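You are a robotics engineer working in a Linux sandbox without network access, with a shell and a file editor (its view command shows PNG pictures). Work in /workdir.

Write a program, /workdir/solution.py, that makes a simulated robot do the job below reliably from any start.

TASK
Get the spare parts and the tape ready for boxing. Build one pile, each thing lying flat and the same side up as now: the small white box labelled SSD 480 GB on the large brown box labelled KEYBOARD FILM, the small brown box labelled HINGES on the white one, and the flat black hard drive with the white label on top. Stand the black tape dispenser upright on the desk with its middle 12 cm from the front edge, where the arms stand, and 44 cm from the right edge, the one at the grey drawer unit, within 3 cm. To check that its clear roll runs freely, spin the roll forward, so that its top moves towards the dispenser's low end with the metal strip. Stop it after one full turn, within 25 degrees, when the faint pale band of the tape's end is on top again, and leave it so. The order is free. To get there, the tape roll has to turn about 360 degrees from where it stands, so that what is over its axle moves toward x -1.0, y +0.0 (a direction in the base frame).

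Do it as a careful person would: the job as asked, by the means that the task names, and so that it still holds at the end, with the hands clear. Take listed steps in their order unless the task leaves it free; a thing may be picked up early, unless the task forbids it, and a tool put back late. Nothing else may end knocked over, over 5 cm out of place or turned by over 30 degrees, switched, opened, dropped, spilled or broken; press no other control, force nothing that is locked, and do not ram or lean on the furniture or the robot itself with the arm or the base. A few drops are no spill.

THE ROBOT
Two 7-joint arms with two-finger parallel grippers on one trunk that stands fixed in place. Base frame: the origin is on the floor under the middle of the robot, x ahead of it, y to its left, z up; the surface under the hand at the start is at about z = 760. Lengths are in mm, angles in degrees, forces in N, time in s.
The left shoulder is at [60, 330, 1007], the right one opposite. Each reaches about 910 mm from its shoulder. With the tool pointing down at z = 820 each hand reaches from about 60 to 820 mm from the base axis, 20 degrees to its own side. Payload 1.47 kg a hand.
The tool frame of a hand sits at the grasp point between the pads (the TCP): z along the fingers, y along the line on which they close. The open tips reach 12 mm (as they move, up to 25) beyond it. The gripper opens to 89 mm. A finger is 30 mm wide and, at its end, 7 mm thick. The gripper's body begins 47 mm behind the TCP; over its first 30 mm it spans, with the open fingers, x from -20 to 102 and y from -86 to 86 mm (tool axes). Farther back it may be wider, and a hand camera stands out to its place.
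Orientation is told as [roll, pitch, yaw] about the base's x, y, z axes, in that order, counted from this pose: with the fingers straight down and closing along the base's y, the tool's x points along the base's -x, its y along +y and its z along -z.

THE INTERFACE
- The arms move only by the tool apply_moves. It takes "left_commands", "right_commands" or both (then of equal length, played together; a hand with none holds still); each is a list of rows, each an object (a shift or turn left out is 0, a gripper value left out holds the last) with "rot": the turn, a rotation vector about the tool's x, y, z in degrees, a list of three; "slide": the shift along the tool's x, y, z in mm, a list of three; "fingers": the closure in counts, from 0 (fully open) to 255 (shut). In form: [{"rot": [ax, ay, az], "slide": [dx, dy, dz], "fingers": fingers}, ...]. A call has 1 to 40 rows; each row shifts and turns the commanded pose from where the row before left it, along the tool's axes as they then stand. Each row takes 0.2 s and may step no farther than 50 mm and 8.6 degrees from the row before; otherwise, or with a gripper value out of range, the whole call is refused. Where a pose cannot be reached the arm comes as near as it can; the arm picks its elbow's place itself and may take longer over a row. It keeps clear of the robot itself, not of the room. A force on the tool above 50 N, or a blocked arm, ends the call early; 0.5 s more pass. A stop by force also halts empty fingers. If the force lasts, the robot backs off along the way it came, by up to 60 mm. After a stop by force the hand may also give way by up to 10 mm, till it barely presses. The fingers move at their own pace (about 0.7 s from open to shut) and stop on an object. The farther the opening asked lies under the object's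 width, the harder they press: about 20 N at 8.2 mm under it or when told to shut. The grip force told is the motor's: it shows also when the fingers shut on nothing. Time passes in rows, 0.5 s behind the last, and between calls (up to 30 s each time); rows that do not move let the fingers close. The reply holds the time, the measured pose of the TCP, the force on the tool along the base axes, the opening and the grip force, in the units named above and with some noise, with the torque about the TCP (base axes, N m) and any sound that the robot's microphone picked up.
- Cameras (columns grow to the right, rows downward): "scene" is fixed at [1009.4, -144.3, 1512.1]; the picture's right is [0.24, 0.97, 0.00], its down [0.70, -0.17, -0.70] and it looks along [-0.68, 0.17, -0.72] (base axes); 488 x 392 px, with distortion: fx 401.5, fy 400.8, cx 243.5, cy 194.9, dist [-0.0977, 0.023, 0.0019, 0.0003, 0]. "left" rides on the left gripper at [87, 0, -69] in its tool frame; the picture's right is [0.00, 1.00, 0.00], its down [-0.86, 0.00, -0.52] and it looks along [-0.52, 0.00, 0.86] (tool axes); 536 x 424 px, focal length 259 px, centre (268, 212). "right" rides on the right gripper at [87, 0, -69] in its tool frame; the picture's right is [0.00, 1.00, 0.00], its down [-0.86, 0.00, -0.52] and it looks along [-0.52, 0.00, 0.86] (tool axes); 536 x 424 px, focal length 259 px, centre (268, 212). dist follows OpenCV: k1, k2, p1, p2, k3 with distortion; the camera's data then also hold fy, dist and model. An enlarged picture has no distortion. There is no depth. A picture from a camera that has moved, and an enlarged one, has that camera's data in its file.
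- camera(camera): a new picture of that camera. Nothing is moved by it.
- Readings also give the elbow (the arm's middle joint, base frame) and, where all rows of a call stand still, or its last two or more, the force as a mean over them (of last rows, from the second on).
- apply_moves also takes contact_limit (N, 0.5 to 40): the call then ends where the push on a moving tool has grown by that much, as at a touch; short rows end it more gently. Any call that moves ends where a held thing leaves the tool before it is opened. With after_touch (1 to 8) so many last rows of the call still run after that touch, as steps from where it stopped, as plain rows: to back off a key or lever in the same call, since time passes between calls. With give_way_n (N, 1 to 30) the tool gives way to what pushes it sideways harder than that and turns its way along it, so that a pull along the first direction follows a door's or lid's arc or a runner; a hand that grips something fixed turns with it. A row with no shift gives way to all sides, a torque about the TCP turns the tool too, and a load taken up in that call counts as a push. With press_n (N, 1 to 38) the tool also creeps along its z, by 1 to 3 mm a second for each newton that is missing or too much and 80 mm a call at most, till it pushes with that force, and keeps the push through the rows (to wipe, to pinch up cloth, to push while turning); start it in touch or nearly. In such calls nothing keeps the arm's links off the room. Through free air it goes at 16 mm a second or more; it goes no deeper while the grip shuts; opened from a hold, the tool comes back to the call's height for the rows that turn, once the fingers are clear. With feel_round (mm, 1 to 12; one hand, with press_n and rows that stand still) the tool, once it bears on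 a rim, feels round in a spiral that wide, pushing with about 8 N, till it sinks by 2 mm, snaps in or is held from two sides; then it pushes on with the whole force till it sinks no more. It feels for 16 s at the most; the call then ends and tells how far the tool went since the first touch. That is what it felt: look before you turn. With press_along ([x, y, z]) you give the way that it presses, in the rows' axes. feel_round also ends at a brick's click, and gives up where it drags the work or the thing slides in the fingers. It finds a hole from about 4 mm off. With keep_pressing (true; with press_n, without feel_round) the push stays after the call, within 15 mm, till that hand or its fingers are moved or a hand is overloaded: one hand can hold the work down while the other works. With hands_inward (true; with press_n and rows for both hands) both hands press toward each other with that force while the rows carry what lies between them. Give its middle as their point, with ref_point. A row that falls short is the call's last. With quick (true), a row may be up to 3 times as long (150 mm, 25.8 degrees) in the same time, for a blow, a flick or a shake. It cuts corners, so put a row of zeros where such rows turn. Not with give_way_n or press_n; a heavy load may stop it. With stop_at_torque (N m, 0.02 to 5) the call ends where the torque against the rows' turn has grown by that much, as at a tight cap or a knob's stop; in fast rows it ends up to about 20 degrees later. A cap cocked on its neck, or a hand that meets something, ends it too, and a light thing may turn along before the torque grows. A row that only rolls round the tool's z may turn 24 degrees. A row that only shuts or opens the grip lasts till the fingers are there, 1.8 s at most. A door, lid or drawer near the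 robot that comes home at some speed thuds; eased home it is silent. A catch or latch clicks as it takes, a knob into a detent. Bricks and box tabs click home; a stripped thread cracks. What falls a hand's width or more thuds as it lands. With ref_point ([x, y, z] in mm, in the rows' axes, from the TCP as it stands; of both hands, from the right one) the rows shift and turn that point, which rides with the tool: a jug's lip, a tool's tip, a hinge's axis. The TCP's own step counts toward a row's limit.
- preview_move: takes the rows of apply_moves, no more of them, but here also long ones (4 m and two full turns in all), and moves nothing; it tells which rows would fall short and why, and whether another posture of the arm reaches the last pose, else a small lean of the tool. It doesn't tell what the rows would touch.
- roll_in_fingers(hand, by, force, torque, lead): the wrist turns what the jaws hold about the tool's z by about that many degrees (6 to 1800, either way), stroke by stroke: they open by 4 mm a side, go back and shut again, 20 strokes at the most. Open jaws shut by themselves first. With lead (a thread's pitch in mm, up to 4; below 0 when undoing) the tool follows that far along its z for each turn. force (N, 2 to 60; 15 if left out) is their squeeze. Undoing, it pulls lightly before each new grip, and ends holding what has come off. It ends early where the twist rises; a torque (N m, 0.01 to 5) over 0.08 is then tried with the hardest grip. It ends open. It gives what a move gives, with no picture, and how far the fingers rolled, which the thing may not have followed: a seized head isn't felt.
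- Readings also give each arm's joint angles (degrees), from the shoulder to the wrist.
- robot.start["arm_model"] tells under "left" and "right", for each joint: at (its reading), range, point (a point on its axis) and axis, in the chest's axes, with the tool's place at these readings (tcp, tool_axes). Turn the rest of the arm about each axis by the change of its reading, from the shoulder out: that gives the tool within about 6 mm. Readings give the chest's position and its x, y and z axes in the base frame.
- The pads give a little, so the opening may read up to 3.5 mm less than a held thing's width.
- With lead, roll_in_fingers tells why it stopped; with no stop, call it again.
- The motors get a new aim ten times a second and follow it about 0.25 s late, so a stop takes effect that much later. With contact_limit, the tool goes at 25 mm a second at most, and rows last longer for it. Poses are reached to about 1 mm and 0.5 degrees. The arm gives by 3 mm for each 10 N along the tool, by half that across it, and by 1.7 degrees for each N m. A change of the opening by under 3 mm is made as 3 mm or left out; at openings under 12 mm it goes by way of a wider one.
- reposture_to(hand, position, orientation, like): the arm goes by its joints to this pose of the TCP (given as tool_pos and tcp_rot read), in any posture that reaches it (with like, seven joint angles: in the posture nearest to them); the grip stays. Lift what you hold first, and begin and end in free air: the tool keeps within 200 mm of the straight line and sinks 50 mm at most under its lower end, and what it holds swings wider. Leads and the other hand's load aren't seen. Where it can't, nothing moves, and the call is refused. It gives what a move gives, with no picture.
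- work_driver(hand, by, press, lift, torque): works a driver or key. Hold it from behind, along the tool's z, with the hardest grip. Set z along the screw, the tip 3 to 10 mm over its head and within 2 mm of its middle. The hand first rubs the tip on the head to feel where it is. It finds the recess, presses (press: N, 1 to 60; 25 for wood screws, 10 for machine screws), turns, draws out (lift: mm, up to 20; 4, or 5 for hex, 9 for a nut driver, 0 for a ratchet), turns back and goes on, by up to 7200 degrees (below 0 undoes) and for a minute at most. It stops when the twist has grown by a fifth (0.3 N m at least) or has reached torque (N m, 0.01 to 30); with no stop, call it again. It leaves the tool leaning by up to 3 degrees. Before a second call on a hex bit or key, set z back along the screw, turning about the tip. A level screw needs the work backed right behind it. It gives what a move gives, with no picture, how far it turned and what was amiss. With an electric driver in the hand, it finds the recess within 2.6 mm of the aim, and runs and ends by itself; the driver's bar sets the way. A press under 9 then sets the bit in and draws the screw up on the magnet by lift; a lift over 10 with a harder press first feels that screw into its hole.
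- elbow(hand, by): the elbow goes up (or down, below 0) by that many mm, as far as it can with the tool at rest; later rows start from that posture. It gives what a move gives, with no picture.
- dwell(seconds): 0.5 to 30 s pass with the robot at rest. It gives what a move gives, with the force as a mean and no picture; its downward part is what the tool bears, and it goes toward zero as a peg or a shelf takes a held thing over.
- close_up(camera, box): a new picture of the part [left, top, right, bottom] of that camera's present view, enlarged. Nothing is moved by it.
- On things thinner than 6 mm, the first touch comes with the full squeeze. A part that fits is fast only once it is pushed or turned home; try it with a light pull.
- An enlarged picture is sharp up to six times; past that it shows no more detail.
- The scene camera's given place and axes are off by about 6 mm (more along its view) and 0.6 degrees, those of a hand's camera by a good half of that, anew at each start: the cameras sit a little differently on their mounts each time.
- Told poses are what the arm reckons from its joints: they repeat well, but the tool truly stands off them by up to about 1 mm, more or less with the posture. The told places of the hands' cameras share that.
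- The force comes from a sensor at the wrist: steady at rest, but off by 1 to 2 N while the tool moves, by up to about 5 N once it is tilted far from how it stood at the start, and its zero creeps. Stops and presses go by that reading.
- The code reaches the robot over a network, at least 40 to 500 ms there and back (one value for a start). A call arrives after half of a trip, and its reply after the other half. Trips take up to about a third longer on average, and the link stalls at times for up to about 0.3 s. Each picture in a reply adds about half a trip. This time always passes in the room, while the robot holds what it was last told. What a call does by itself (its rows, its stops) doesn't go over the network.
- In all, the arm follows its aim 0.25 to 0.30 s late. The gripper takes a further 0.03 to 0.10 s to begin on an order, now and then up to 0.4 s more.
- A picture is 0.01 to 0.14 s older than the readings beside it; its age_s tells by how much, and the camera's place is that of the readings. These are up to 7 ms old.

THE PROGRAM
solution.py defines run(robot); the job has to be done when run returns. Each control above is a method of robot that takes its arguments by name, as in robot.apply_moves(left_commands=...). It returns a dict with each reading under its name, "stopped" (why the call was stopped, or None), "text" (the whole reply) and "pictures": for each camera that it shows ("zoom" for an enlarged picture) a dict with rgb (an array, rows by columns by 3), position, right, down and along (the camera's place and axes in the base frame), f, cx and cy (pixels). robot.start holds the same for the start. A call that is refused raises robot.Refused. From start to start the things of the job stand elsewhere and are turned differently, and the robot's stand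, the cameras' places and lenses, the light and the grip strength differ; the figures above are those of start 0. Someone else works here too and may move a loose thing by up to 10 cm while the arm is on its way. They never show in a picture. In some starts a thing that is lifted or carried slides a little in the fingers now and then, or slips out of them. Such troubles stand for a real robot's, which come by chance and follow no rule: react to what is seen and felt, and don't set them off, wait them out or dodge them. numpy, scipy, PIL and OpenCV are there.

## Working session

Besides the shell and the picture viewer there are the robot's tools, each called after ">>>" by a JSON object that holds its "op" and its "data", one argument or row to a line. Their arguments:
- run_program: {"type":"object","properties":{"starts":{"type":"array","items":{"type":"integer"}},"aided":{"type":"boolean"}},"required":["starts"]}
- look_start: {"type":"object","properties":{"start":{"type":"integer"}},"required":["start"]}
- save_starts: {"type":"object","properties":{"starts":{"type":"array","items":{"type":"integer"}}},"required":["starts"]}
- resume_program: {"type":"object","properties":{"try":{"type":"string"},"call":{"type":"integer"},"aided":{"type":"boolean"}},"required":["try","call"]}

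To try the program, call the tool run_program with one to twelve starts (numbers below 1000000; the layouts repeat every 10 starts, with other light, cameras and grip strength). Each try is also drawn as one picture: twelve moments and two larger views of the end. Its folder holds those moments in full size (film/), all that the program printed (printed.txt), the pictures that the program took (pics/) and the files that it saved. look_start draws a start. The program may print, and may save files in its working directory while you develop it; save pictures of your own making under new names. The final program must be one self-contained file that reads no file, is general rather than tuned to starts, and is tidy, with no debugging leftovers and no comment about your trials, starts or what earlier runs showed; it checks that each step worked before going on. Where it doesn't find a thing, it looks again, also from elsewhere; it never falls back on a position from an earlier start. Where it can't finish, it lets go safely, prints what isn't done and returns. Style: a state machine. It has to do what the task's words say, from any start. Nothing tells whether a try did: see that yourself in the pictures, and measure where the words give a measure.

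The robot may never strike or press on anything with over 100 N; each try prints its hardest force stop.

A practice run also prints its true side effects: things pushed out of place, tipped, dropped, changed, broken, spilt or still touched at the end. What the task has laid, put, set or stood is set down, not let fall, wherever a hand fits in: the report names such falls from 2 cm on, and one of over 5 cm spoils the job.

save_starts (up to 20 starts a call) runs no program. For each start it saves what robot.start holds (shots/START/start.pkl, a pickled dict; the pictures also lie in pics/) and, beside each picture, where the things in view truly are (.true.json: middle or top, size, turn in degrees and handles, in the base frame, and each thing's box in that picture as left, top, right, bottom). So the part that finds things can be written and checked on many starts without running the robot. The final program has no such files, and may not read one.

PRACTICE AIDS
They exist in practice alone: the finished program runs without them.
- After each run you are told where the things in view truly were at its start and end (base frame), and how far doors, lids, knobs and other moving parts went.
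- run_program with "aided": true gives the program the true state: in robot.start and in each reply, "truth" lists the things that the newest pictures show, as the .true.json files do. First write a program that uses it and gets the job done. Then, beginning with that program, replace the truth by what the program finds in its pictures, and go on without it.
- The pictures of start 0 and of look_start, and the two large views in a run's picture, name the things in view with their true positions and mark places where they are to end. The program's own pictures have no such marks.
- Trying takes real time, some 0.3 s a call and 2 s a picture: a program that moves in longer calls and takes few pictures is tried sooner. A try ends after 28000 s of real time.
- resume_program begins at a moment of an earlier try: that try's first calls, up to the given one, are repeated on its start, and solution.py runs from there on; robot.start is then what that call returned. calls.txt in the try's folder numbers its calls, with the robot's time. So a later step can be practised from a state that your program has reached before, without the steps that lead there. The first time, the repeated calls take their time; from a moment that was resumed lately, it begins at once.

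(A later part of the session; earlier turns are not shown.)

```bash
cd /workdir; cat runs/007_start0/log.txt | cut -c1-220 | head -200; cat runs/007_start0/printed.txt
```

```text
STATE survey t 0.0
    mv r 14   t 3.6 [499.6, -500.6, 1080.6] [0.1, -0.2, -89.9] F [0.1, -0.3, 0.0] T [0.03, 0.03, 0.0] gap 88.8 0.0 q [ 69 -16 -80 100 -16  84 -98]  
    mv l 14   t 7.4 [500.1, 500.4, 1080.5] [0.2, 0.2, 89.9] F [0.1, 0.2, 0.1] T [-0.04, 0.02, 0.0] gap 88.8 0.1 q [  50   -3  -69   99   -3   82 -109]  
    mv l 1   t 8.5 [500.2, 500.1, 1079.2] [0.2, 0.2, 89.8] F [0.1, 0.2, 0.1] T [-0.03, 0.02, 0.0] gap 88.8 0.0 q [  50   -3  -69  100   -3   82 -109]  
    mv l 8   t 11.4 [520.5, 299.2, 999.7] [-0.4, -0.1, 120.1] F [0.2, 0.2, 0.1] T [-0.02, 0.02, 0.0] gap 88.8 0.0 q [ 53  -4 -47 115  -4  68 -53]  
    mv l 10   t 14.8 [600.7, 200.7, 1079.7] [-0.2, 0.2, -179.8] F [-0.1, 0.3, 0.2] T [-0.04, 0.0, 0.01] gap 88.8 0.0 q [ 52  22 -51  78  17  88   3]  
    mv l 14   t 19.0 [519.8, 100.2, 1079.9] [0.1, -0.2, -90.1] F [0.1, 0.3, 0.1] T [-0.05, 0.02, 0.0] gap 88.8 0.0 q [ 85  16 -68  90  15  85 106]  
    mv l 13   t 23.0 [399.1, 520.7, 1079.3] [0.2, -25.2, -72.8] F [0.8, 0.1, 0.8] T [0.02, 0.1, -0.06] gap 88.8 0.1 q [ 55 -57 -63 111 -25  92 107]  
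    mv r 1   t 24.1 [499.8, -500.0, 1079.8] [0.1, -0.2, -89.8] F [0.1, -0.2, 0.1] T [0.04, 0.02, 0.0] gap 88.8 0.0 q [ 69 -16 -80 100 -17  84 -98]  
    mv r 8   t 27.0 [520.4, -299.6, 1000.0] [0.0, -0.2, -120.1] F [0.0, -0.2, -0.1] T [0.04, 0.01, -0.01] gap 88.8 0.1 q [ 68  -6 -62 114  -6  68 -52]  
    mv r 10   t 30.4 [601.0, -199.6, 1079.9] [0.0, 0.0, 180.0] F [0.0, -0.8, -0.1] T [0.13, -0.01, 0.0] gap 88.8 0.1 q [ 58  27 -62  77  24  90  -1]  
    mv r 14   t 34.6 [520.9, -100.5, 1081.0] [-0.2, -0.1, 89.9] F [0.0, -0.2, 0.1] T [0.03, 0.01, 0.0] gap 88.8 0.0 q [ 92  31 -88  88  31  90  95]  
    mv r 13   t 38.6 [399.5, -520.7, 1079.0] [0.2, -25.2, 72.7] F [0.4, -0.3, 0.2] T [0.04, 0.07, 0.04] gap 88.8 0.0 q [ 101   12 -149  110   28   94   57]  
   find KEYBOARD FILM box [442.4  -1.4 757.4] 10 err [-0.6 -0.4 -2.1] 0.3 q 0.89
   find SSD box [430.4 209.1 757.4] 4 err [-0.6  0.1 -2.6] -0.4 q 0.97
   find HINGES box [499.9 321.9 757.4] -14 err [ 0.9 -0.1 -2.6] -0.3 q 0.93
   find hard drive [ 422.9 -328.4  757.4] -9 err [-0.1 -2.4 -2.6] 2.3 q 0.88
   find tape dispenser [ 586.4 -176.9  757.4] 0 err [ 0.4 -0.9 -2.1] 0.0 q 0.87
   desk Desk(corner=array([ 350.9, -739.9,  757.4]), yaw=0.07033793318430526) [(array([-2.3, -2.4, -1.2]), array([-0.7, -0.8, -1.7])), (array([-1.8, -3. , -2.6]), array([-0.2, -0.2,  0.6]))]
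STATE choose t 38.6
STATE feel_desk t 38.6
    mv r 16   t 50.3 [439.6, -489.0, 932.5] [0.0, -0.1, -179.8] F [-0.2, -0.1, 0.4] T [0.02, -0.03, 0.01] gap 88.8 0.1 q [ 116   11 -141  132    8   57  -30]  
    mv r 5   t 52.6 [440.6, -489.0, 807.0] [-0.1, -0.2, -179.8] F [0.0, 0.1, -0.2] T [0.0, 0.0, 0.01] gap 88.8 0.0 q [ 117   -7 -140  140   -8   35  -17]  
    mv r 21 {'contact_limit': 3.0}  t 56.8 [440.7, -489.3, 772.3] [0.0, -0.1, -179.8] F [0.0, -0.4, 0.2] T [0.07, 0.01, 0.01] gap 88.8 0.0 q [ 118  -14 -143  140  -17   30  -10] stopped in row 17 (right hand): the force 
   desk Desk(corner=array([ 350.9, -739.9,  760.3]), yaw=0.07033793318430526) [(array([-2.3, -0.9, -3.6]), array([-0.8, -0.8, -1.8])), (array([-1.8, -1.6, -5. ]), array([-0.2, -0.2,  0.7]))]
STATE choose t 56.8
   move SSD box [430.4 209.1 760.3] 4 -> [442.4  -1.4 805.3] 10 left 180 0.0 0 room 18.0 cpu 0.0
STATE approach t 56.8
    mv r 8   t 60.1 [440.6, -489.5, 935.3] [0.0, 0.0, -179.9] F [0.3, -0.5, -0.1] T [0.08, 0.04, 0.0] gap 88.8 0.1 q [ 114   12 -138  132    9   58  -30]  
    mv r 16   t 64.2 [399.7, -520.6, 1079.8] [0.0, -25.1, 72.8] F [-0.3, -0.3, 0.2] T [0.04, -0.02, 0.0] gap 88.8 0.0 q [  96   13 -144  110   29   94   56]  
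    mv l 16   t 68.3 [430.3, 208.8, 935.2] [-0.1, 0.2, -176.6] F [-0.1, 0.5, 0.2] T [-0.07, -0.01, 0.0] gap 88.8 0.1 q [102 -52 -69 132 -49  78  61]  
    mv l 1  0 t 69.4 [430.4, 209.0, 935.5] [0.0, 0.2, -176.5] F [-0.2, 0.4, 0.0] T [-0.05, -0.01, 0.0] gap 88.8 0.0 q [102 -52 -69 132 -49  78  61]  
   confirm SSD box [430.9 209.1 760.3] 4 err [-0.1  0.1  0.3] -0.4 q 1.00 like 1.00
   confirm HINGES box [498.4 321.9 760.3] -14 err [-0.6 -0.1  0.3] -0.3 q 1.00 like 1.00
    mv l 7   t 72.2 [430.7, 208.8, 809.0] [-0.1, 0.1, -176.5] F [0.0, 0.5, 0.1] T [-0.08, 0.01, 0.01] gap 88.8 0.0 q [110 -52 -90 140 -64  62  67]  
   confirm SSD box [430.7 209.1 760.3] 4 err [-0.3  0.1  0.3] -0.4 q 1.00 like 1.00
    mv l 1   t 73.7 [430.9, 208.8, 809.4] [0.0, 0.2, -176.5] F [0.2, 0.4, 0.1] T [-0.07, 0.03, 0.01] gap 88.8 0.0 q [110 -52 -90 140 -64  62  67]  
STATE grasp t 73.7
    mv l 8 {'contact_limit': 4.0}  t 76.3 [431.0, 208.3, 778.1] [0.0, 0.1, -176.0] F [0.0, 0.2, -0.1] T [-0.04, 0.01, 0.01] gap 88.8 0.1 q [114 -53 -97 140 -68  59  69]  
    mv l 1  59 t 77.6 [430.9, 208.3, 778.6] [0.0, 0.1, -176.0] F [-0.3, 0.5, 1.4] T [-0.03, 0.02, 0.0] gap 78.8 19.8 q [114 -53 -97 140 -68  59  69]  
STATE carry t 77.6
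      TRUE moved SSD box (array([431., 209., 771.]), -176.0, 0) -> (array([431., 210., 796.]), -177.0, 0)
    mv l 5   t 79.5 [430.8, 209.3, 803.5] [-0.1, -0.3, -176.4] F [0.0, 0.2, -0.9] T [-0.04, 0.02, 0.0] gap 78.8 19.8 q [111 -52 -92 139 -64  62  67]  
      TRUE moved SSD box (array([431., 210., 796.]), -177.0, 0) -> (array([443.,  -1., 842.]), -170.0, 0)
    mv l 12   t 82.8 [442.7, -1.2, 849.4] [0.3, 0.1, -169.7] F [0.0, 0.5, -0.9] T [-0.09, 0.01, 0.0] gap 78.8 19.7 q [ 154  -50 -100  114  -55   67   87]  
   confirm KEYBOARD FILM box [442.7  -1.4 760.3] 11 err [-0.3 -0.4  0.8] 0.6 q 0.93 like 1.00
    mv l 1   t 85.3 [444.0, -1.1, 848.7] [0.0, -0.4, -169.2] F [-0.2, 0.6, -0.7] T [-0.09, -0.01, 0.01] gap 78.8 19.9 q [ 154  -50 -101  114  -54   67   87]  
STATE set_down t 85.3
      TRUE moved SSD box (array([444.,  -1., 841.]), -170.0, 1) -> (array([443.,  -1., 824.]), -170.0, 1)
    mv l 4 {'contact_limit': 3.0}  t 87.0 [442.7, -1.2, 831.5] [0.1, -0.4, -169.2] F [0.1, 0.4, -0.7] T [-0.07, 0.02, 0.01] gap 78.8 19.6 q [ 155  -51 -103  114  -56   65   88]  
      TRUE moved SSD box (array([443.,  -1., 824.]), -170.0, 1) -> (array([444.,  -1., 816.]), -170.0, 0)
    mv l 9 {'contact_limit': 3.0}  t 89.4 [443.8, -1.0, 823.6] [0.0, -0.1, -169.2] F [-0.2, 0.2, 0.7] T [0.01, -0.09, 0.02] gap 78.8 20.1 q [ 156  -51 -104  115  -57   64   89] stopped in row 8 (left hand): the force on 
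    mv l 1  0 t 90.7 [443.7, -0.9, 823.6] [0.0, -0.1, -169.2] F [0.0, 0.2, 0.1] T [-0.04, 0.01, 0.01] gap 88.8 0.2 q [ 156  -51 -104  115  -57   64   89]  
    mv l 6   t 92.8 [443.2, -1.0, 859.1] [0.0, -0.1, -169.2] F [0.0, 0.3, -0.1] T [-0.04, 0.01, 0.01] gap 88.8 0.0 q [ 154  -49 -100  114  -53   68   87]  
STATE check_place t 92.8
    mv l 5   t 94.6 [444.4, -0.9, 935.6] [0.0, -0.1, -169.2] F [0.1, 0.5, -0.4] T [-0.07, 0.02, 0.02] gap 88.8 0.0 q [151 -45 -92 108 -47  76  84]  
    mv l 1   t 95.7 [442.5, -2.1, 937.4] [-0.1, -0.1, -169.7] F [0.0, 0.2, 0.0] T [-0.03, 0.01, 0.01] gap 88.8 0.0 q [151 -45 -91 108 -46  76  83]  
   confirm SSD box [443.2  -0.9 805.3] 11 err [-0.8  0.1  0.3] 0.6 q 1.00 like 1.00
STATE choose t 95.7
   move HINGES box [498.4 321.9 760.3] -14 -> [443.2  -0.9 827.3] 11 left 180 0.0 0 room 99.0 cpu 0.0
STATE approach t 95.7
    mv l 10   t 99.1 [498.3, 322.1, 933.8] [0.1, 0.1, 165.6] F [-0.1, 0.1, -0.1] T [-0.02, 0.0, 0.01] gap 88.8 0.0 q [ 99 -61 -75 122 -58  86  30]  
    mv l 1  0 t 100.2 [498.2, 321.7, 934.0] [0.0, 0.2, 165.7] F [-0.1, 0.1, 0.0] T [-0.02, -0.01, 0.01] gap 88.8 0.1 q [ 99 -61 -75 122 -58  86  30]  
   confirm HINGES box [498.4 321.9 760.3] -14 err [-0.6 -0.1  0.3] -0.3 q 0.97 like 1.00
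    mv l 6   t 102.8 [498.7, 322.0, 828.6] [0.0, 0.1, 165.6] F [-0.1, 0.1, 0.3] T [-0.02, 0.0, 0.01] gap 88.8 0.1 q [102 -66 -88 128 -70  76  33]  
   confirm HINGES box [498.7 322.1 760.3] -14 err [-0.3  0.1  0.3] -0.1 q 1.00 like 1.00
    mv l 1   t 104.4 [498.7, 322.1, 828.8] [0.0, 0.2, 165.7] F [0.0, 0.1, 0.1] T [-0.02, 0.0, 0.01] gap 88.8 0.1 q [102 -66 -88 128 -70  76  33]  
STATE grasp t 104.4
    mv l 11 {'contact_limit': 4.0}  t 107.5 [498.5, 322.0, 787.6] [0.1, 0.1, 165.7] F [-0.1, 0.2, 0.0] T [-0.04, 0.01, 0.01] gap 88.8 0.1 q [103 -67 -94 129 -74  72  35]  
    mv l 1  74 t 108.7 [498.4, 321.8, 788.0] [0.1, 0.2, 166.1] F [-0.5, 0.2, 1.3] T [-0.02, -0.01, 0.01] gap 74.4 19.8 q [103 -67 -94 129 -74  72  35]  
STATE carry t 108.7
      TRUE moved HINGES box (array([499., 322., 780.]), 166.0, 0) -> (array([499., 322., 805.]), 166.0, 0)
    mv l 5   t 110.6 [498.3, 321.7, 812.5] [0.0, -0.3, 166.2] F [0.2, -0.1, -1.2] T [0.01, 0.04, 0.0] gap 74.4 19.9 q [102 -66 -91 128 -71  75  34]  
      TRUE moved HINGES box (array([499., 322., 805.]), 166.0, 0) -> (array([445.,  -1., 871.]), -170.0, 0)
    mv l 18   t 115.1 [444.1, -1.0, 878.8] [-0.1, 0.1, -169.5] F [0.3, 0.2, -1.2] T [-0.05, 0.03, 0.0] gap 74.4 19.8 q [152 -55 -93 112 -58  75  89]  
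   confirm SSD box [443.6  -1.2 805.3] 11 err [-0.4 -0.2  0.3] 0.7 q 0.98 like 1.00
    mv l 1   t 117.7 [443.8, -1.2, 878.8] [-0.1, 0.1, -169.6] F [-0.1, 0.1, -1.2] T [-0.02, -0.01, 0.01] gap 74.4 20.2 q [152 -55 -93 112 -58  75  89]  
STATE set_down t 117.7
      TRUE moved HINGES box (array([444.,  -1., 871.]), -170.0, 0) -> (array([444.,  -1., 854.]), -170.0, 0)
    mv l 4 {'contact_limit': 3.0}  t 119.3 [443.9, -1.2, 862.4] [-0.1, 0.1, -169.6] F [-0.1, -0.1, -1.0] T [0.01, -0.02, 0.01] gap 74.4 20.1 q [153 -56 -95 113 -59  74  90]  
      TRUE moved HINGES box (array([444.,  -1., 854.]), -170.0, 0) -> (array([444.,  -2., 847.]), -170.0, 0)
    mv l 9 {'contact_limit': 3.0}  t 121.7 [443.4, -1.6, 854.8] [0.0, 0.1, -169.6] F [0.0, -0.1, 0.3] T [-0.07, -0.06, 0.01] gap 74.4 20.3 q [153 -57 -95 113 -61  73  90] stopped in row 7 (left hand): the force on the to
    mv l 1  0 t 122.9 [443.3, -1.7, 854.8] [0.0, 0.1, -169.6] F [-0.1, 0.1, -0.1] T [-0.01, -0.02, 0.01] gap 88.4 0.0 q [153 -57 -95 113 -61  73  90]  
    mv l 6   t 125.0 [443.7, -1.0, 899.9] [0.0, 0.2, -169.5] F [0.2, 0.1, 0.0] T [-0.03, 0.01, 0.01] gap 88.4 0.0 q [152 -54 -91 111 -56  77  89]  
STATE check_place t 125.0
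    mv l 2   t 126.3 [443.3, -1.1, 934.9] [0.0, 0.1, -169.6] F [-0.2, 0.1, 0.0] T [-0.02, -0.03, 0.01] gap 88.4 0.0 q [151 -52 -87 108 -53  81  88]  
    mv l 1   t 127.5 [443.1, -1.7, 977.1] [0.1, -0.1, -169.1] F [-0.1, 0.1, -0.1] T [-0.03, -0.02, 0.02] gap 88.4 0.0 q [151 -50 -84 104 -49  85  86]  
   confirm HINGES box [443.4  -1.6 827.3] 10 err [-0.6  0.4  0.3] -0.3 q 0.64 like 1.00
   find HINGES box [449.9   4.6 827.3] -80 err [5.9 6.6 0.3] -90.0 q 0.55
STATE choose t 127.5
   move hard drive [ 422.9 -328.4  760.3] -9 -> [443.4  -1.6 867.3] 10 right 180 0.0 0 room 59.3 cpu 0.0
STATE approach t 127.5
    mv l 15   t 132.6 [398.0, 520.2, 1079.6] [0.0, -24.9, -72.8] F [0.6, -0.1, 0.9] T [0.05, 0.07, -0.03] gap 88.4 0.1 q [ 65 -71 -58 109 -37 101 119]  
    mv r 15   t 136.4 [423.2, -328.5, 935.1] [0.1, -0.1, 171.2] F [0.0, -0.4, -0.5] T [0.08, -0.01, 0.01] gap 88.8 0.1 q [ 127   28 -131  140   24   62  -11]  
    mv r 1  19 t 137.7 [423.1, -328.6, 935.0] [0.1, -0.1, 171.1] F [-0.1, -0.3, -0.6] T [0.06, -0.01, 0.0] gap 82.0 0.1 q [ 127   28 -131  140   24   62  -11]  
   confirm hard drive [ 423.4 -327.9  760.3] -10 err [ 0.4 -1.9  0.3] 0.9 q 0.70 like 1.00
   find hard drive [ 423.4 -327.9  760.3] -10 err [ 0.4 -1.9  0.3] 0.9 q 0.70
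    mv r 7   t 140.8 [423.7, -328.3, 798.3] [-0.3, -0.2, 170.1] F [0.0, -0.2, 0.1] T [0.05, 0.0, 0.01] gap 82.0 0.1 q [ 109    3 -108  150    6   31    6]  
   confirm hard drive [ 423.7 -326.9  760.3] -11 err [ 0.7 -0.9  0.3] 0.4 q 0.64 like 1.00
   find hard drive [ 423.7 -326.9  760.3] -11 err [ 0.7 -0.9  0.3] 0.5 q 0.64
    mv r 1   t 142.7 [423.9, -326.9, 798.4] [0.3, 0.2, 169.3] F [-0.2, -0.3, 0.0] T [0.05, -0.03, 0.01] gap 82.0 0.0 q [ 109    3 -108  150    6   30    7]  
STATE grasp t 142.7
    mv r 14 {'contact_limit': 2.5}  t 146.3 [424.3, -326.8, 775.3] [-0.2, 0.1, 169.3] F [-0.3, 0.0, -0.3] T [0.02, -0.03, 0.0] gap 82.0 0.1 q [ 112   -8 -114  151  -17   27   24] stopped in row 14 (right hand): the force
    mv r 2   t 147.6 [423.9, -326.9, 779.1] [0.3, 0.1, 169.3] F [-0.3, -0.1, -0.1] T [0.03, -0.02, 0.0] gap 82.0 0.1 q [ 111   -7 -112  151  -15   27   22]  
    mv r 1  88 t 148.9 [424.2, -326.5, 779.1] [0.2, 0.1, 169.3] F [-0.1, -0.1, 0.4] T [0.1, -0.01, -0.01] gap 70.0 20.0 q [ 111   -7 -112  151  -15   27   22]  
STATE carry t 148.9
      TRUE moved hard drive (array([ 423., -326.,  764.]), 169.0, 0) -> (array([ 423., -326.,  789.]), 169.0, 0)
    mv r 5   t 150.8 [424.4, -326.5, 803.7] [0.3, 0.2, 169.3] F [-0.2, -0.5, -1.3] T [0.09, -0.02, 0.0] gap 70.0 20.0 q [ 108    6 -106  150   11   32    3]  
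      TRUE moved hard drive (array([ 423., -326.,  789.]), 169.0, 0) -> (array([441.,  -2., 896.]), 190.0, 1)
    mv r 18   t 155.4 [442.7, -1.5, 911.1] [-0.3, 0.4, -170.0] F [0.0, -0.4, -1.0] T [0.07, 0.0, 0.01] gap 70.0 20.3 q [103  23 -68 114  25  59  13]  
   confirm HINGES box [445.6  -1.4 827.3] 12 err [1.6 0.6 0.3] 2.0 q 0.04 like 0.06
   find HINGES box [375.2  53.1 805.3] 55 err [-68.8  55.1 -21.7] 45.2 q 0.09
PRINT CARRY: the HINGES box is no longer where it was
STATE recover t 155.4
      TRUE moved SSD box (array([444.,  -1., 816.]), -170.0, 0) -> (array([430., -64., 794.]), -177.0, 39)
      TRUE moved KEYBOARD FILM box (array([443.,  -1., 782.]), -170.0, 0) -> (array([441.,  33., 782.]), -177.0, 0)
      TRUE moved HINGES box (array([444.,  -2., 847.]), -170.0, 0) -> (array([ 435., -122.,  795.]), -177.0, 28)
      TRUE moved hard drive (array([441.,  -2., 897.]), 190.0, 1) -> (array([ 421., -327.,  792.]), 170.0, 1)
    mv r 22   t 163.0 [422.5, -327.2, 805.4] [-0.1, -0.1, 169.6] F [0.1, -0.2, -0.9] T [0.05, 0.02, 0.0] gap 70.0 20.1 q [ 107    9 -105  150   16   33   -1]  
      TRUE moved hard drive (array([ 421., -327.,  792.]), 170.0, 1) -> (array([ 422., -327.,  774.]), 169.0, 1)
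    mv r 4 {'contact_limit': 3.0}  t 164.7 [423.0, -327.0, 787.7] [-0.1, -0.1, 169.1] F [-0.2, -0.4, -0.7] T [0.08, -0.02, 0.01] gap 70.0 20.2 q [ 102   -4 -103  151   -8   29   17]  
      TRUE moved hard drive (array([ 422., -327.,  774.]), 169.0, 1) -> (array([ 422., -327.,  765.]), 169.0, 1)
    mv r 9 {'contact_limit': 3.0}  t 167.1 [423.4, -327.3, 779.0] [-0.1, 0.1, 169.1] F [-0.2, -0.9, 0.6] T [0.15, -0.12, -0.01] gap 70.0 19.8 q [ 108   -8 -110  151  -16   28   23] stopped in row 8 (right hand): the forc
    mv r 1  19 t 168.3 [422.2, -327.1, 779.0] [-0.1, 0.1, 169.1] F [-0.2, -0.3, -0.4] T [0.05, -0.02, 0.01] gap 82.4 0.0 q [ 107   -8 -109  151  -16   27   23]  
    mv r 2   t 169.6 [422.7, -327.4, 803.2] [0.3, 0.0, 169.1] F [0.1, -0.4, -0.5] T [0.08, 0.02, 0.0] gap 82.4 0.0 q [102  11 -99 150  19  33  -2]  
    mv r 1  0 t 170.9 [422.8, -327.2, 803.2] [0.4, 0.0, 169.1] F [0.0, -0.4, -0.4] T [0.09, 0.0, 0.0] gap 88.4 0.0 q [102  10 -99 150  19  33  -2]  
    mv r 8   t 173.3 [422.7, -327.2, 965.9] [0.4, 0.1, 169.1] F [-0.4, -0.5, -0.5] T [0.09, -0.05, 0.0] gap 88.4 0.1 q [ 122   34 -130  136   27   69  -12]  
    mv r 1  0 t 174.4 [422.8, -327.0, 965.5] [0.4, 0.0, 169.1] F [-0.2, -0.5, -0.4] T [0.1, -0.03, 0.0] gap 88.4 0.0 q [ 122   34 -129  136   27   69  -12]  
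    mv r 1   t 175.5 [423.4, -326.8, 934.5] [-0.2, -0.1, 169.6] F [0.0, -0.3, -0.5] T [0.05, 0.02, 0.01] gap 88.4 0.0 q [ 122   31 -127  140   28   64  -12]  
   confirm hard drive [ 421.7 -328.4  760.3] -10 err [-0.3 -1.4  0.3] 1.3 q 0.75 like 1.00
   find hard drive [ 421.9 -328.4  760.3] -10 err [-0.1 -1.4  0.3] 0.9 q 0.70
STATE choose t 175.5
   move hard drive [ 423.7 -326.9  760.3] -11 -> [443.4  -1.6 867.3] 10 right 180 0.0 0 room 56.9 cpu 0.0
STATE survey t 175.5
    mv r 15   t 180.2 [500.4, -500.0, 1080.7] [0.0, 0.2, -89.9] F [0.0, -0.4, -0.1] T [0.07, 0.01, 0.01] gap 88.4 0.1 q [ 119    2 -141  100    1   82 -112]  
    mv l 27   t 186.5 [498.7, 500.0, 1080.1] [0.1, 0.2, 90.2] F [-0.1, 0.3, 0.3] T [-0.07, -0.02, 0.02] gap 88.4 0.0 q [107 -80 -48  93 -75 130 -61]  
    mv l 1   t 187.6 [498.7, 500.2, 1080.1] [0.1, 0.2, 90.3] F [-0.1, 0.4, 0.2] T [-0.07, -0.02, 0.01] gap 88.4 0.1 q [107 -80 -48  93 -75 130 -61]  
    mv l 8   t 190.7 [519.0, 300.1, 999.5] [-0.1, -0.1, 119.9] F [-0.1, 0.3, 0.4] T [-0.06, -0.01, 0.01] gap 88.4 0.1 q [119 -82 -60 108 -71 116  -6]  
    mv l 10   t 194.1 [599.9, 199.9, 1079.8] [-0.1, -0.2, 180.0] F [-0.2, 0.3, 0.3] T [-0.07, -0.04, 0.01] gap 88.4 0.0 q [146 -62 -71  72 -67 114  48]  
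    mv l 14   t 198.2 [519.7, 100.5, 1079.6] [0.1, 0.3, -90.1] F [-0.1, 0.6, 0.3] T [-0.09, 0.0, 0.02] gap 88.4 0.1 q [145 -51 -76  86 -51 103 150]  
    mv l 13   t 202.2 [400.0, 520.9, 1079.2] [0.4, -25.0, -73.3] F [0.6, 0.4, 1.0] T [-0.01, 0.08, -0.03] gap 88.4 0.0 q [ 78 -89 -48 107 -50 115 131]  
    mv r 1   t 203.3 [500.3, -500.0, 1080.3] [-0.1, 0.2, -90.0] F [-0.3, -0.2, 0.2] T [0.04, -0.04, 0.01] gap 88.4 0.0 q [ 119    2 -141  100    1   82 -112]  
    mv r 8   t 206.3 [519.5, -299.5, 999.5] [0.0, -0.4, -119.7] F [-0.1, -0.2, 0.4] T [0.05, -0.02, 0.0] gap 88.4 0.1 q [ 126    5 -124  114    4   68  -60]  
    mv r 10   t 209.6 [600.4, -199.7, 1079.3] [0.0, -0.2, 179.9] F [0.0, -0.2, -0.2] T [0.04, -0.02, 0.0] gap 88.4 0.0 q [ 156  -23 -130   77  -17   88   24]  
    mv r 14   t 213.8 [519.8, -99.8, 1079.5] [-0.2, 0.3, 89.9] F [-0.4, -0.3, -0.1] T [0.07, -0.06, 0.0] gap 88.4 0.1 q [ 155  -13 -121   90  -11   84  125]  
    mv r 13   t 217.9 [400.9, -520.5, 1079.3] [0.3, -25.0, 73.1] F [-0.2, -0.6, -0.1] T [0.12, -0.03, 0.01] gap 88.4 0.1 q [ 107   11 -154  110   26   94   58]  
   confirm KEYBOARD FILM box [442.7  -8.4 760.3] 3 err [  1.7 -41.4   0.8] -0.1 q 0.22 like 0.58
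   find KEYBOARD FILM box [440.4  33.1 760.3] 3 err [-0.6  0.1  0.8] 0.1 q 0.86
   confirm SSD box [420.3  37.7 805.3] 2 err [ -9.7 101.7  22.3] -0.5 q 0.00 like 0.00
   find SSD box [504.9 685.6 760.3] -0 err [ 74.9 749.6 -22.7] -3.0 q 0.46
   confirm HINGES box [449.4  10.4 827.3] 4 err [ 14.4 132.4  52.3] 0.8 q 0.22 like 0.97
   find HINGES box [ 432.9 -124.4  760.3] 4 err [ -2.1  -2.4 -14.7] 1.4 q 0.50
   confirm hard drive [ 421.7 -327.4  760.3] -10 err [-0.3 -0.4  0.3] 0.9 q 0.82 like 1.00
   confirm tape dispenser [ 586.4 -176.9  760.3] 0 err [ 0.4 -0.9  0.8] 0.0 q 0.89 like 1.00
   desk Desk(corner=array([ 350.9, -739.9,  760.3]), yaw=0.07033793318430526) [(array([-2.3, -0.9, -3.6]), array([-0.8, -0.8, -1.8])), (array([-1.8, -1.6, -5. ]), array([-0.2, -0.2,  0.7]))]
STATE survey t 217.9
    mv r 27   t 227.6 [499.8, -500.1, 1080.6] [0.1, 0.0, -90.2] F [0.1, 0.1, -0.5] T [-0.02, 0.03, 0.02] gap 88.4 0.1 q [ 113    2 -135  100    2   81 -112]  
    mv l 27   t 233.9 [500.0, 500.3, 1079.5] [0.1, 0.1, 90.1] F [0.1, 0.5, 0.3] T [-0.09, 0.02, 0.02] gap 88.4 0.1 q [114 -87 -41  92 -83 139 -60]  
    mv l 5   t 235.9 [419.4, 560.5, 1139.9] [-0.2, 0.1, 99.9] F [0.1, 0.4, 0.2] T [-0.05, 0.02, 0.01] gap 88.4 0.1 q [105 -82 -33  89 -77 146 -55]  
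    mv l 15   t 240.3 [600.8, 379.9, 1060.0] [0.1, 0.0, -159.9] F [0.1, 0.4, 0.4] T [-0.08, 0.02, 0.01] gap 88.4 0.0 q [129 -77 -57  79 -81 124  55]  
    mv l 15   t 244.7 [429.9, 200.0, 1060.5] [0.1, 0.2, -59.8] F [0.1, 0.3, 0.4] T [-0.04, 0.03, 0.01] gap 88.4 0.2 q [105 -48 -58 116 -39  94 176]  
    mv l 11   t 248.3 [619.5, 119.5, 1000.0] [-0.1, 0.0, -130.1] F [-0.1, 0.6, 0.6] T [-0.09, -0.01, 0.02] gap 88.4 0.2 q [154 -55 -95  75 -55  95  99]  
    mv l 13   t 252.3 [399.9, 520.0, 1079.6] [0.1, -25.3, -73.0] F [1.1, 0.1, 1.2] T [0.05, 0.14, -0.07] gap 88.4 0.1 q [ 65 -71 -59 109 -36 100 118]  
    mv r 5   t 254.3 [419.9, -560.0, 1140.2] [0.0, 0.0, -100.0] F [0.0, -0.3, -0.1] T [0.05, 0.0, 0.01] gap 88.4 0.0 q [ 112   10 -148   97    5   91 -117]  
    mv r 15   t 258.8 [600.2, -380.0, 1059.8] [0.1, 0.2, 159.9] F [-0.1, -0.2, -0.1] T [0.04, -0.01, 0.01] gap 88.4 0.0 q [ 134  -18 -130   86  -14   83   24]  
    mv r 15   t 263.1 [429.9, -200.0, 1061.0] [-0.1, 0.0, 60.0] F [-0.2, -0.9, 0.3] T [0.16, -0.03, 0.01] gap 88.4 0.1 q [ 135   30 -130  118   23   83  118]  
    mv r 11   t 266.7 [620.0, -120.0, 999.5] [-0.1, -0.1, 130.2] F [0.3, -0.8, 0.1] T [0.12, 0.04, 0.01] gap 88.4 0.1 q [ 159  -40 -117   77  -35   84   90]  
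    mv r 13   t 270.7 [399.5, -519.6, 1080.3] [-0.1, -25.3, 73.2] F [0.0, -0.1, 0.1] T [0.03, 0.02, 0.02] gap 88.4 0.0 q [ 44 -41 -64 112 -11  87  94]  
   confirm KEYBOARD FILM box [440.4  34.1 760.3] 3 err [-0.6  1.1  0.8] -0.4 q 0.80 like 1.00
   confirm SSD box [426.6  30.7 805.3] 3 err [-3.4 94.7 22.3] 0.3 q 0.00 like 0.00
   find SSD box [428.4 -54.9 760.3] 2 err [ -1.6   9.1 -22.7] -1.0 q 0.44
   confirm HINGES box [451.9  -8.6 827.3] 1 err [ 16.9 113.4  52.3] -2.1 q 0.14 like 0.52
   find HINGES box [ 425.9 -121.9  760.3] -87 err [ -9.1   0.1 -14.7] 89.9 q 0.28
   confirm hard drive [ 421.2 -328.4  760.3] -10 err [-0.8 -1.4  0.3] 0.9 q 0.91 like 1.00
   confirm tape dispenser [ 586.2 -176.7  760.3] 0 err [ 0.2 -0.7  0.8] 0.3 q 0.92 like 1.00
   desk Desk(corner=array([ 350.9, -739.9,  760.3]), yaw=0.07033793318430526) [(array([-2.3, -0.9, -3.6]), array([-0.8, -0.8, -1.8])), (array([-1.8, -1.6, -5. ]), array([-0.2, -0.2,  0.7]))]
STATE choose t 270.7
   move hard drive [ 423.7 -326.9  760.3] -11 -> [443.4  -1.6 867.3] 10 right 180 0.0 0 room 56.9 cpu 0.0
STATE survey t 270.7
    mv r 27   t 279.6 [500.1, -500.6, 1080.3] [0.0, -0.1, -90.0] F [-0.3, -0.3, 0.0] T [0.04, -0.05, 0.01] gap 88.4 0.1 q [ 95 -64 -62  94 -60 113 -68]  
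    mv l 27   t 285.9 [500.3, 499.9, 1079.3] [0.1, -0.2, 90.0] F [0.2, 0.1, 0.5] T [-0.02, 0.03, 0.02] gap 88.4 0.2 q [107 -80 -49  93 -75 130 -62]  
    mv l 1   t 286.9 [500.3, 500.0, 1080.6] [0.1, -0.2, 90.1] F [0.2, 0.2, 0.4] T [-0.04, 0.03, 0.03] gap 88.4 0.0 q [107 -80 -49  92 -75 130 -61]  
    mv l 8   t 290.1 [519.7, 299.1, 1000.8] [-0.1, -0.1, 119.9] F [0.3, 0.4, 0.5] T [-0.07, 0.05, 0.03] gap 88.4 0.0 q [119 -81 -60 108 -71 116  -6]  
    mv l 10   t 293.4 [600.5, 200.2, 1080.7] [0.0, -0.2, -179.9] F [0.0, 0.3, 0.5] T [-0.05, -0.01, 0.02] gap 88.4 0.1 q [146 -61 -72  72 -66 114  48]  
    mv l 14   t 297.6 [520.1, 100.4, 1080.5] [0.1, -0.1, -90.0] F [0.4, 0.1, 0.3] T [-0.03, 0.07, 0.01] gap 88.4 0.0 q [145 -51 -76  86 -51 103 150]  
    mv l 13   t 301.6 [399.8, 520.4, 1079.9] [0.2, -25.2, -73.2] F [0.9, 0.2, 1.4] T [0.05, 0.13, -0.05] gap 88.4 0.1 q [ 78 -88 -48 107 -50 114 131]  
    mv r 1   t 302.6 [500.1, -500.1, 1080.1] [0.0, -0.2, -90.1] F [-0.3, -0.3, -0.1] T [0.06, -0.03, 0.01] gap 88.4 0.1 q [ 95 -64 -62  94 -60 113 -68]  
    mv r 8   t 305.6 [520.1, -299.5, 1000.5] [-0.2, 0.1, -120.0] F [-0.4, -0.3, 0.2] T [0.06, -0.05, 0.01] gap 88.4 0.1 q [108 -59 -71 110 -54  95 -16]  
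    mv r 10   t 309.0 [600.2, -200.0, 1080.2] [-0.1, -0.2, -179.9] F [0.0, -0.8, 0.3] T [0.12, -0.01, 0.01] gap 88.4 0.1 q [142 -42 -95  75 -42  98  38]  
    mv r 14   t 313.2 [520.0, -99.9, 1081.2] [0.0, 0.1, 89.9] F [0.2, 0.0, 0.1] T [0.01, 0.03, 0.01] gap 88.4 0.1 q [ 144  -22 -102   89  -22   87  132]  
    mv r 13   t 317.3 [399.7, -519.7, 1079.4] [0.3, -25.2, 72.7] F [0.3, -0.7, -0.2] T [0.13, 0.05, 0.04] gap 88.4 0.2 q [ 59 -62 -62 110 -29  95 112]  
   confirm KEYBOARD FILM box [440.4  33.6 760.3] 3 err [-0.6  0.6  0.8] -0.4 q 0.87 like 1.00
   confirm SSD box [423.3  24.2 805.3] 3 err [-6.7 88.2 22.3] -0.1 q 0.00 like 0.00
   find SSD box [505.9 685.6 760.3] -2 err [ 75.9 749.6 -22.7] -4.6 q 0.42
   confirm HINGES box [448.9  10.4 827.3] 5 err [ 13.9 132.4  52.3] 1.8 q 0.22 like 0.97
   find HINGES box [ 432.7 -124.2  760.3] 5 err [ -2.3  -2.2 -14.7] 2.2 q 0.50
   confirm hard drive [ 421.7 -327.4  760.3] -10 err [-0.3 -0.4  0.3] 0.9 q 0.83 like 1.00
   confirm tape dispenser [ 586.2 -176.7  760.3] 0 err [ 0.2 -0.7  0.8] 0.3 q 0.89 like 1.00
   desk Desk(corner=array([ 350.9, -739.9,  760.3]), yaw=0.07033793318430526) [(array([-2.3, -0.9, -3.6]), array([-0.8, -0.8, -1.8])), (array([-1.8, -1.6, -5. ]), array([-0.2, -0.2,  0.7]))]
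STATE survey t 317.3
CARRY: the HINGES box is no longer where it was
Not done: the SSD box is not on the KEYBOARD FILM box; the HINGES box is not on the SSD box; the hard drive is not on the HINGES box.
```

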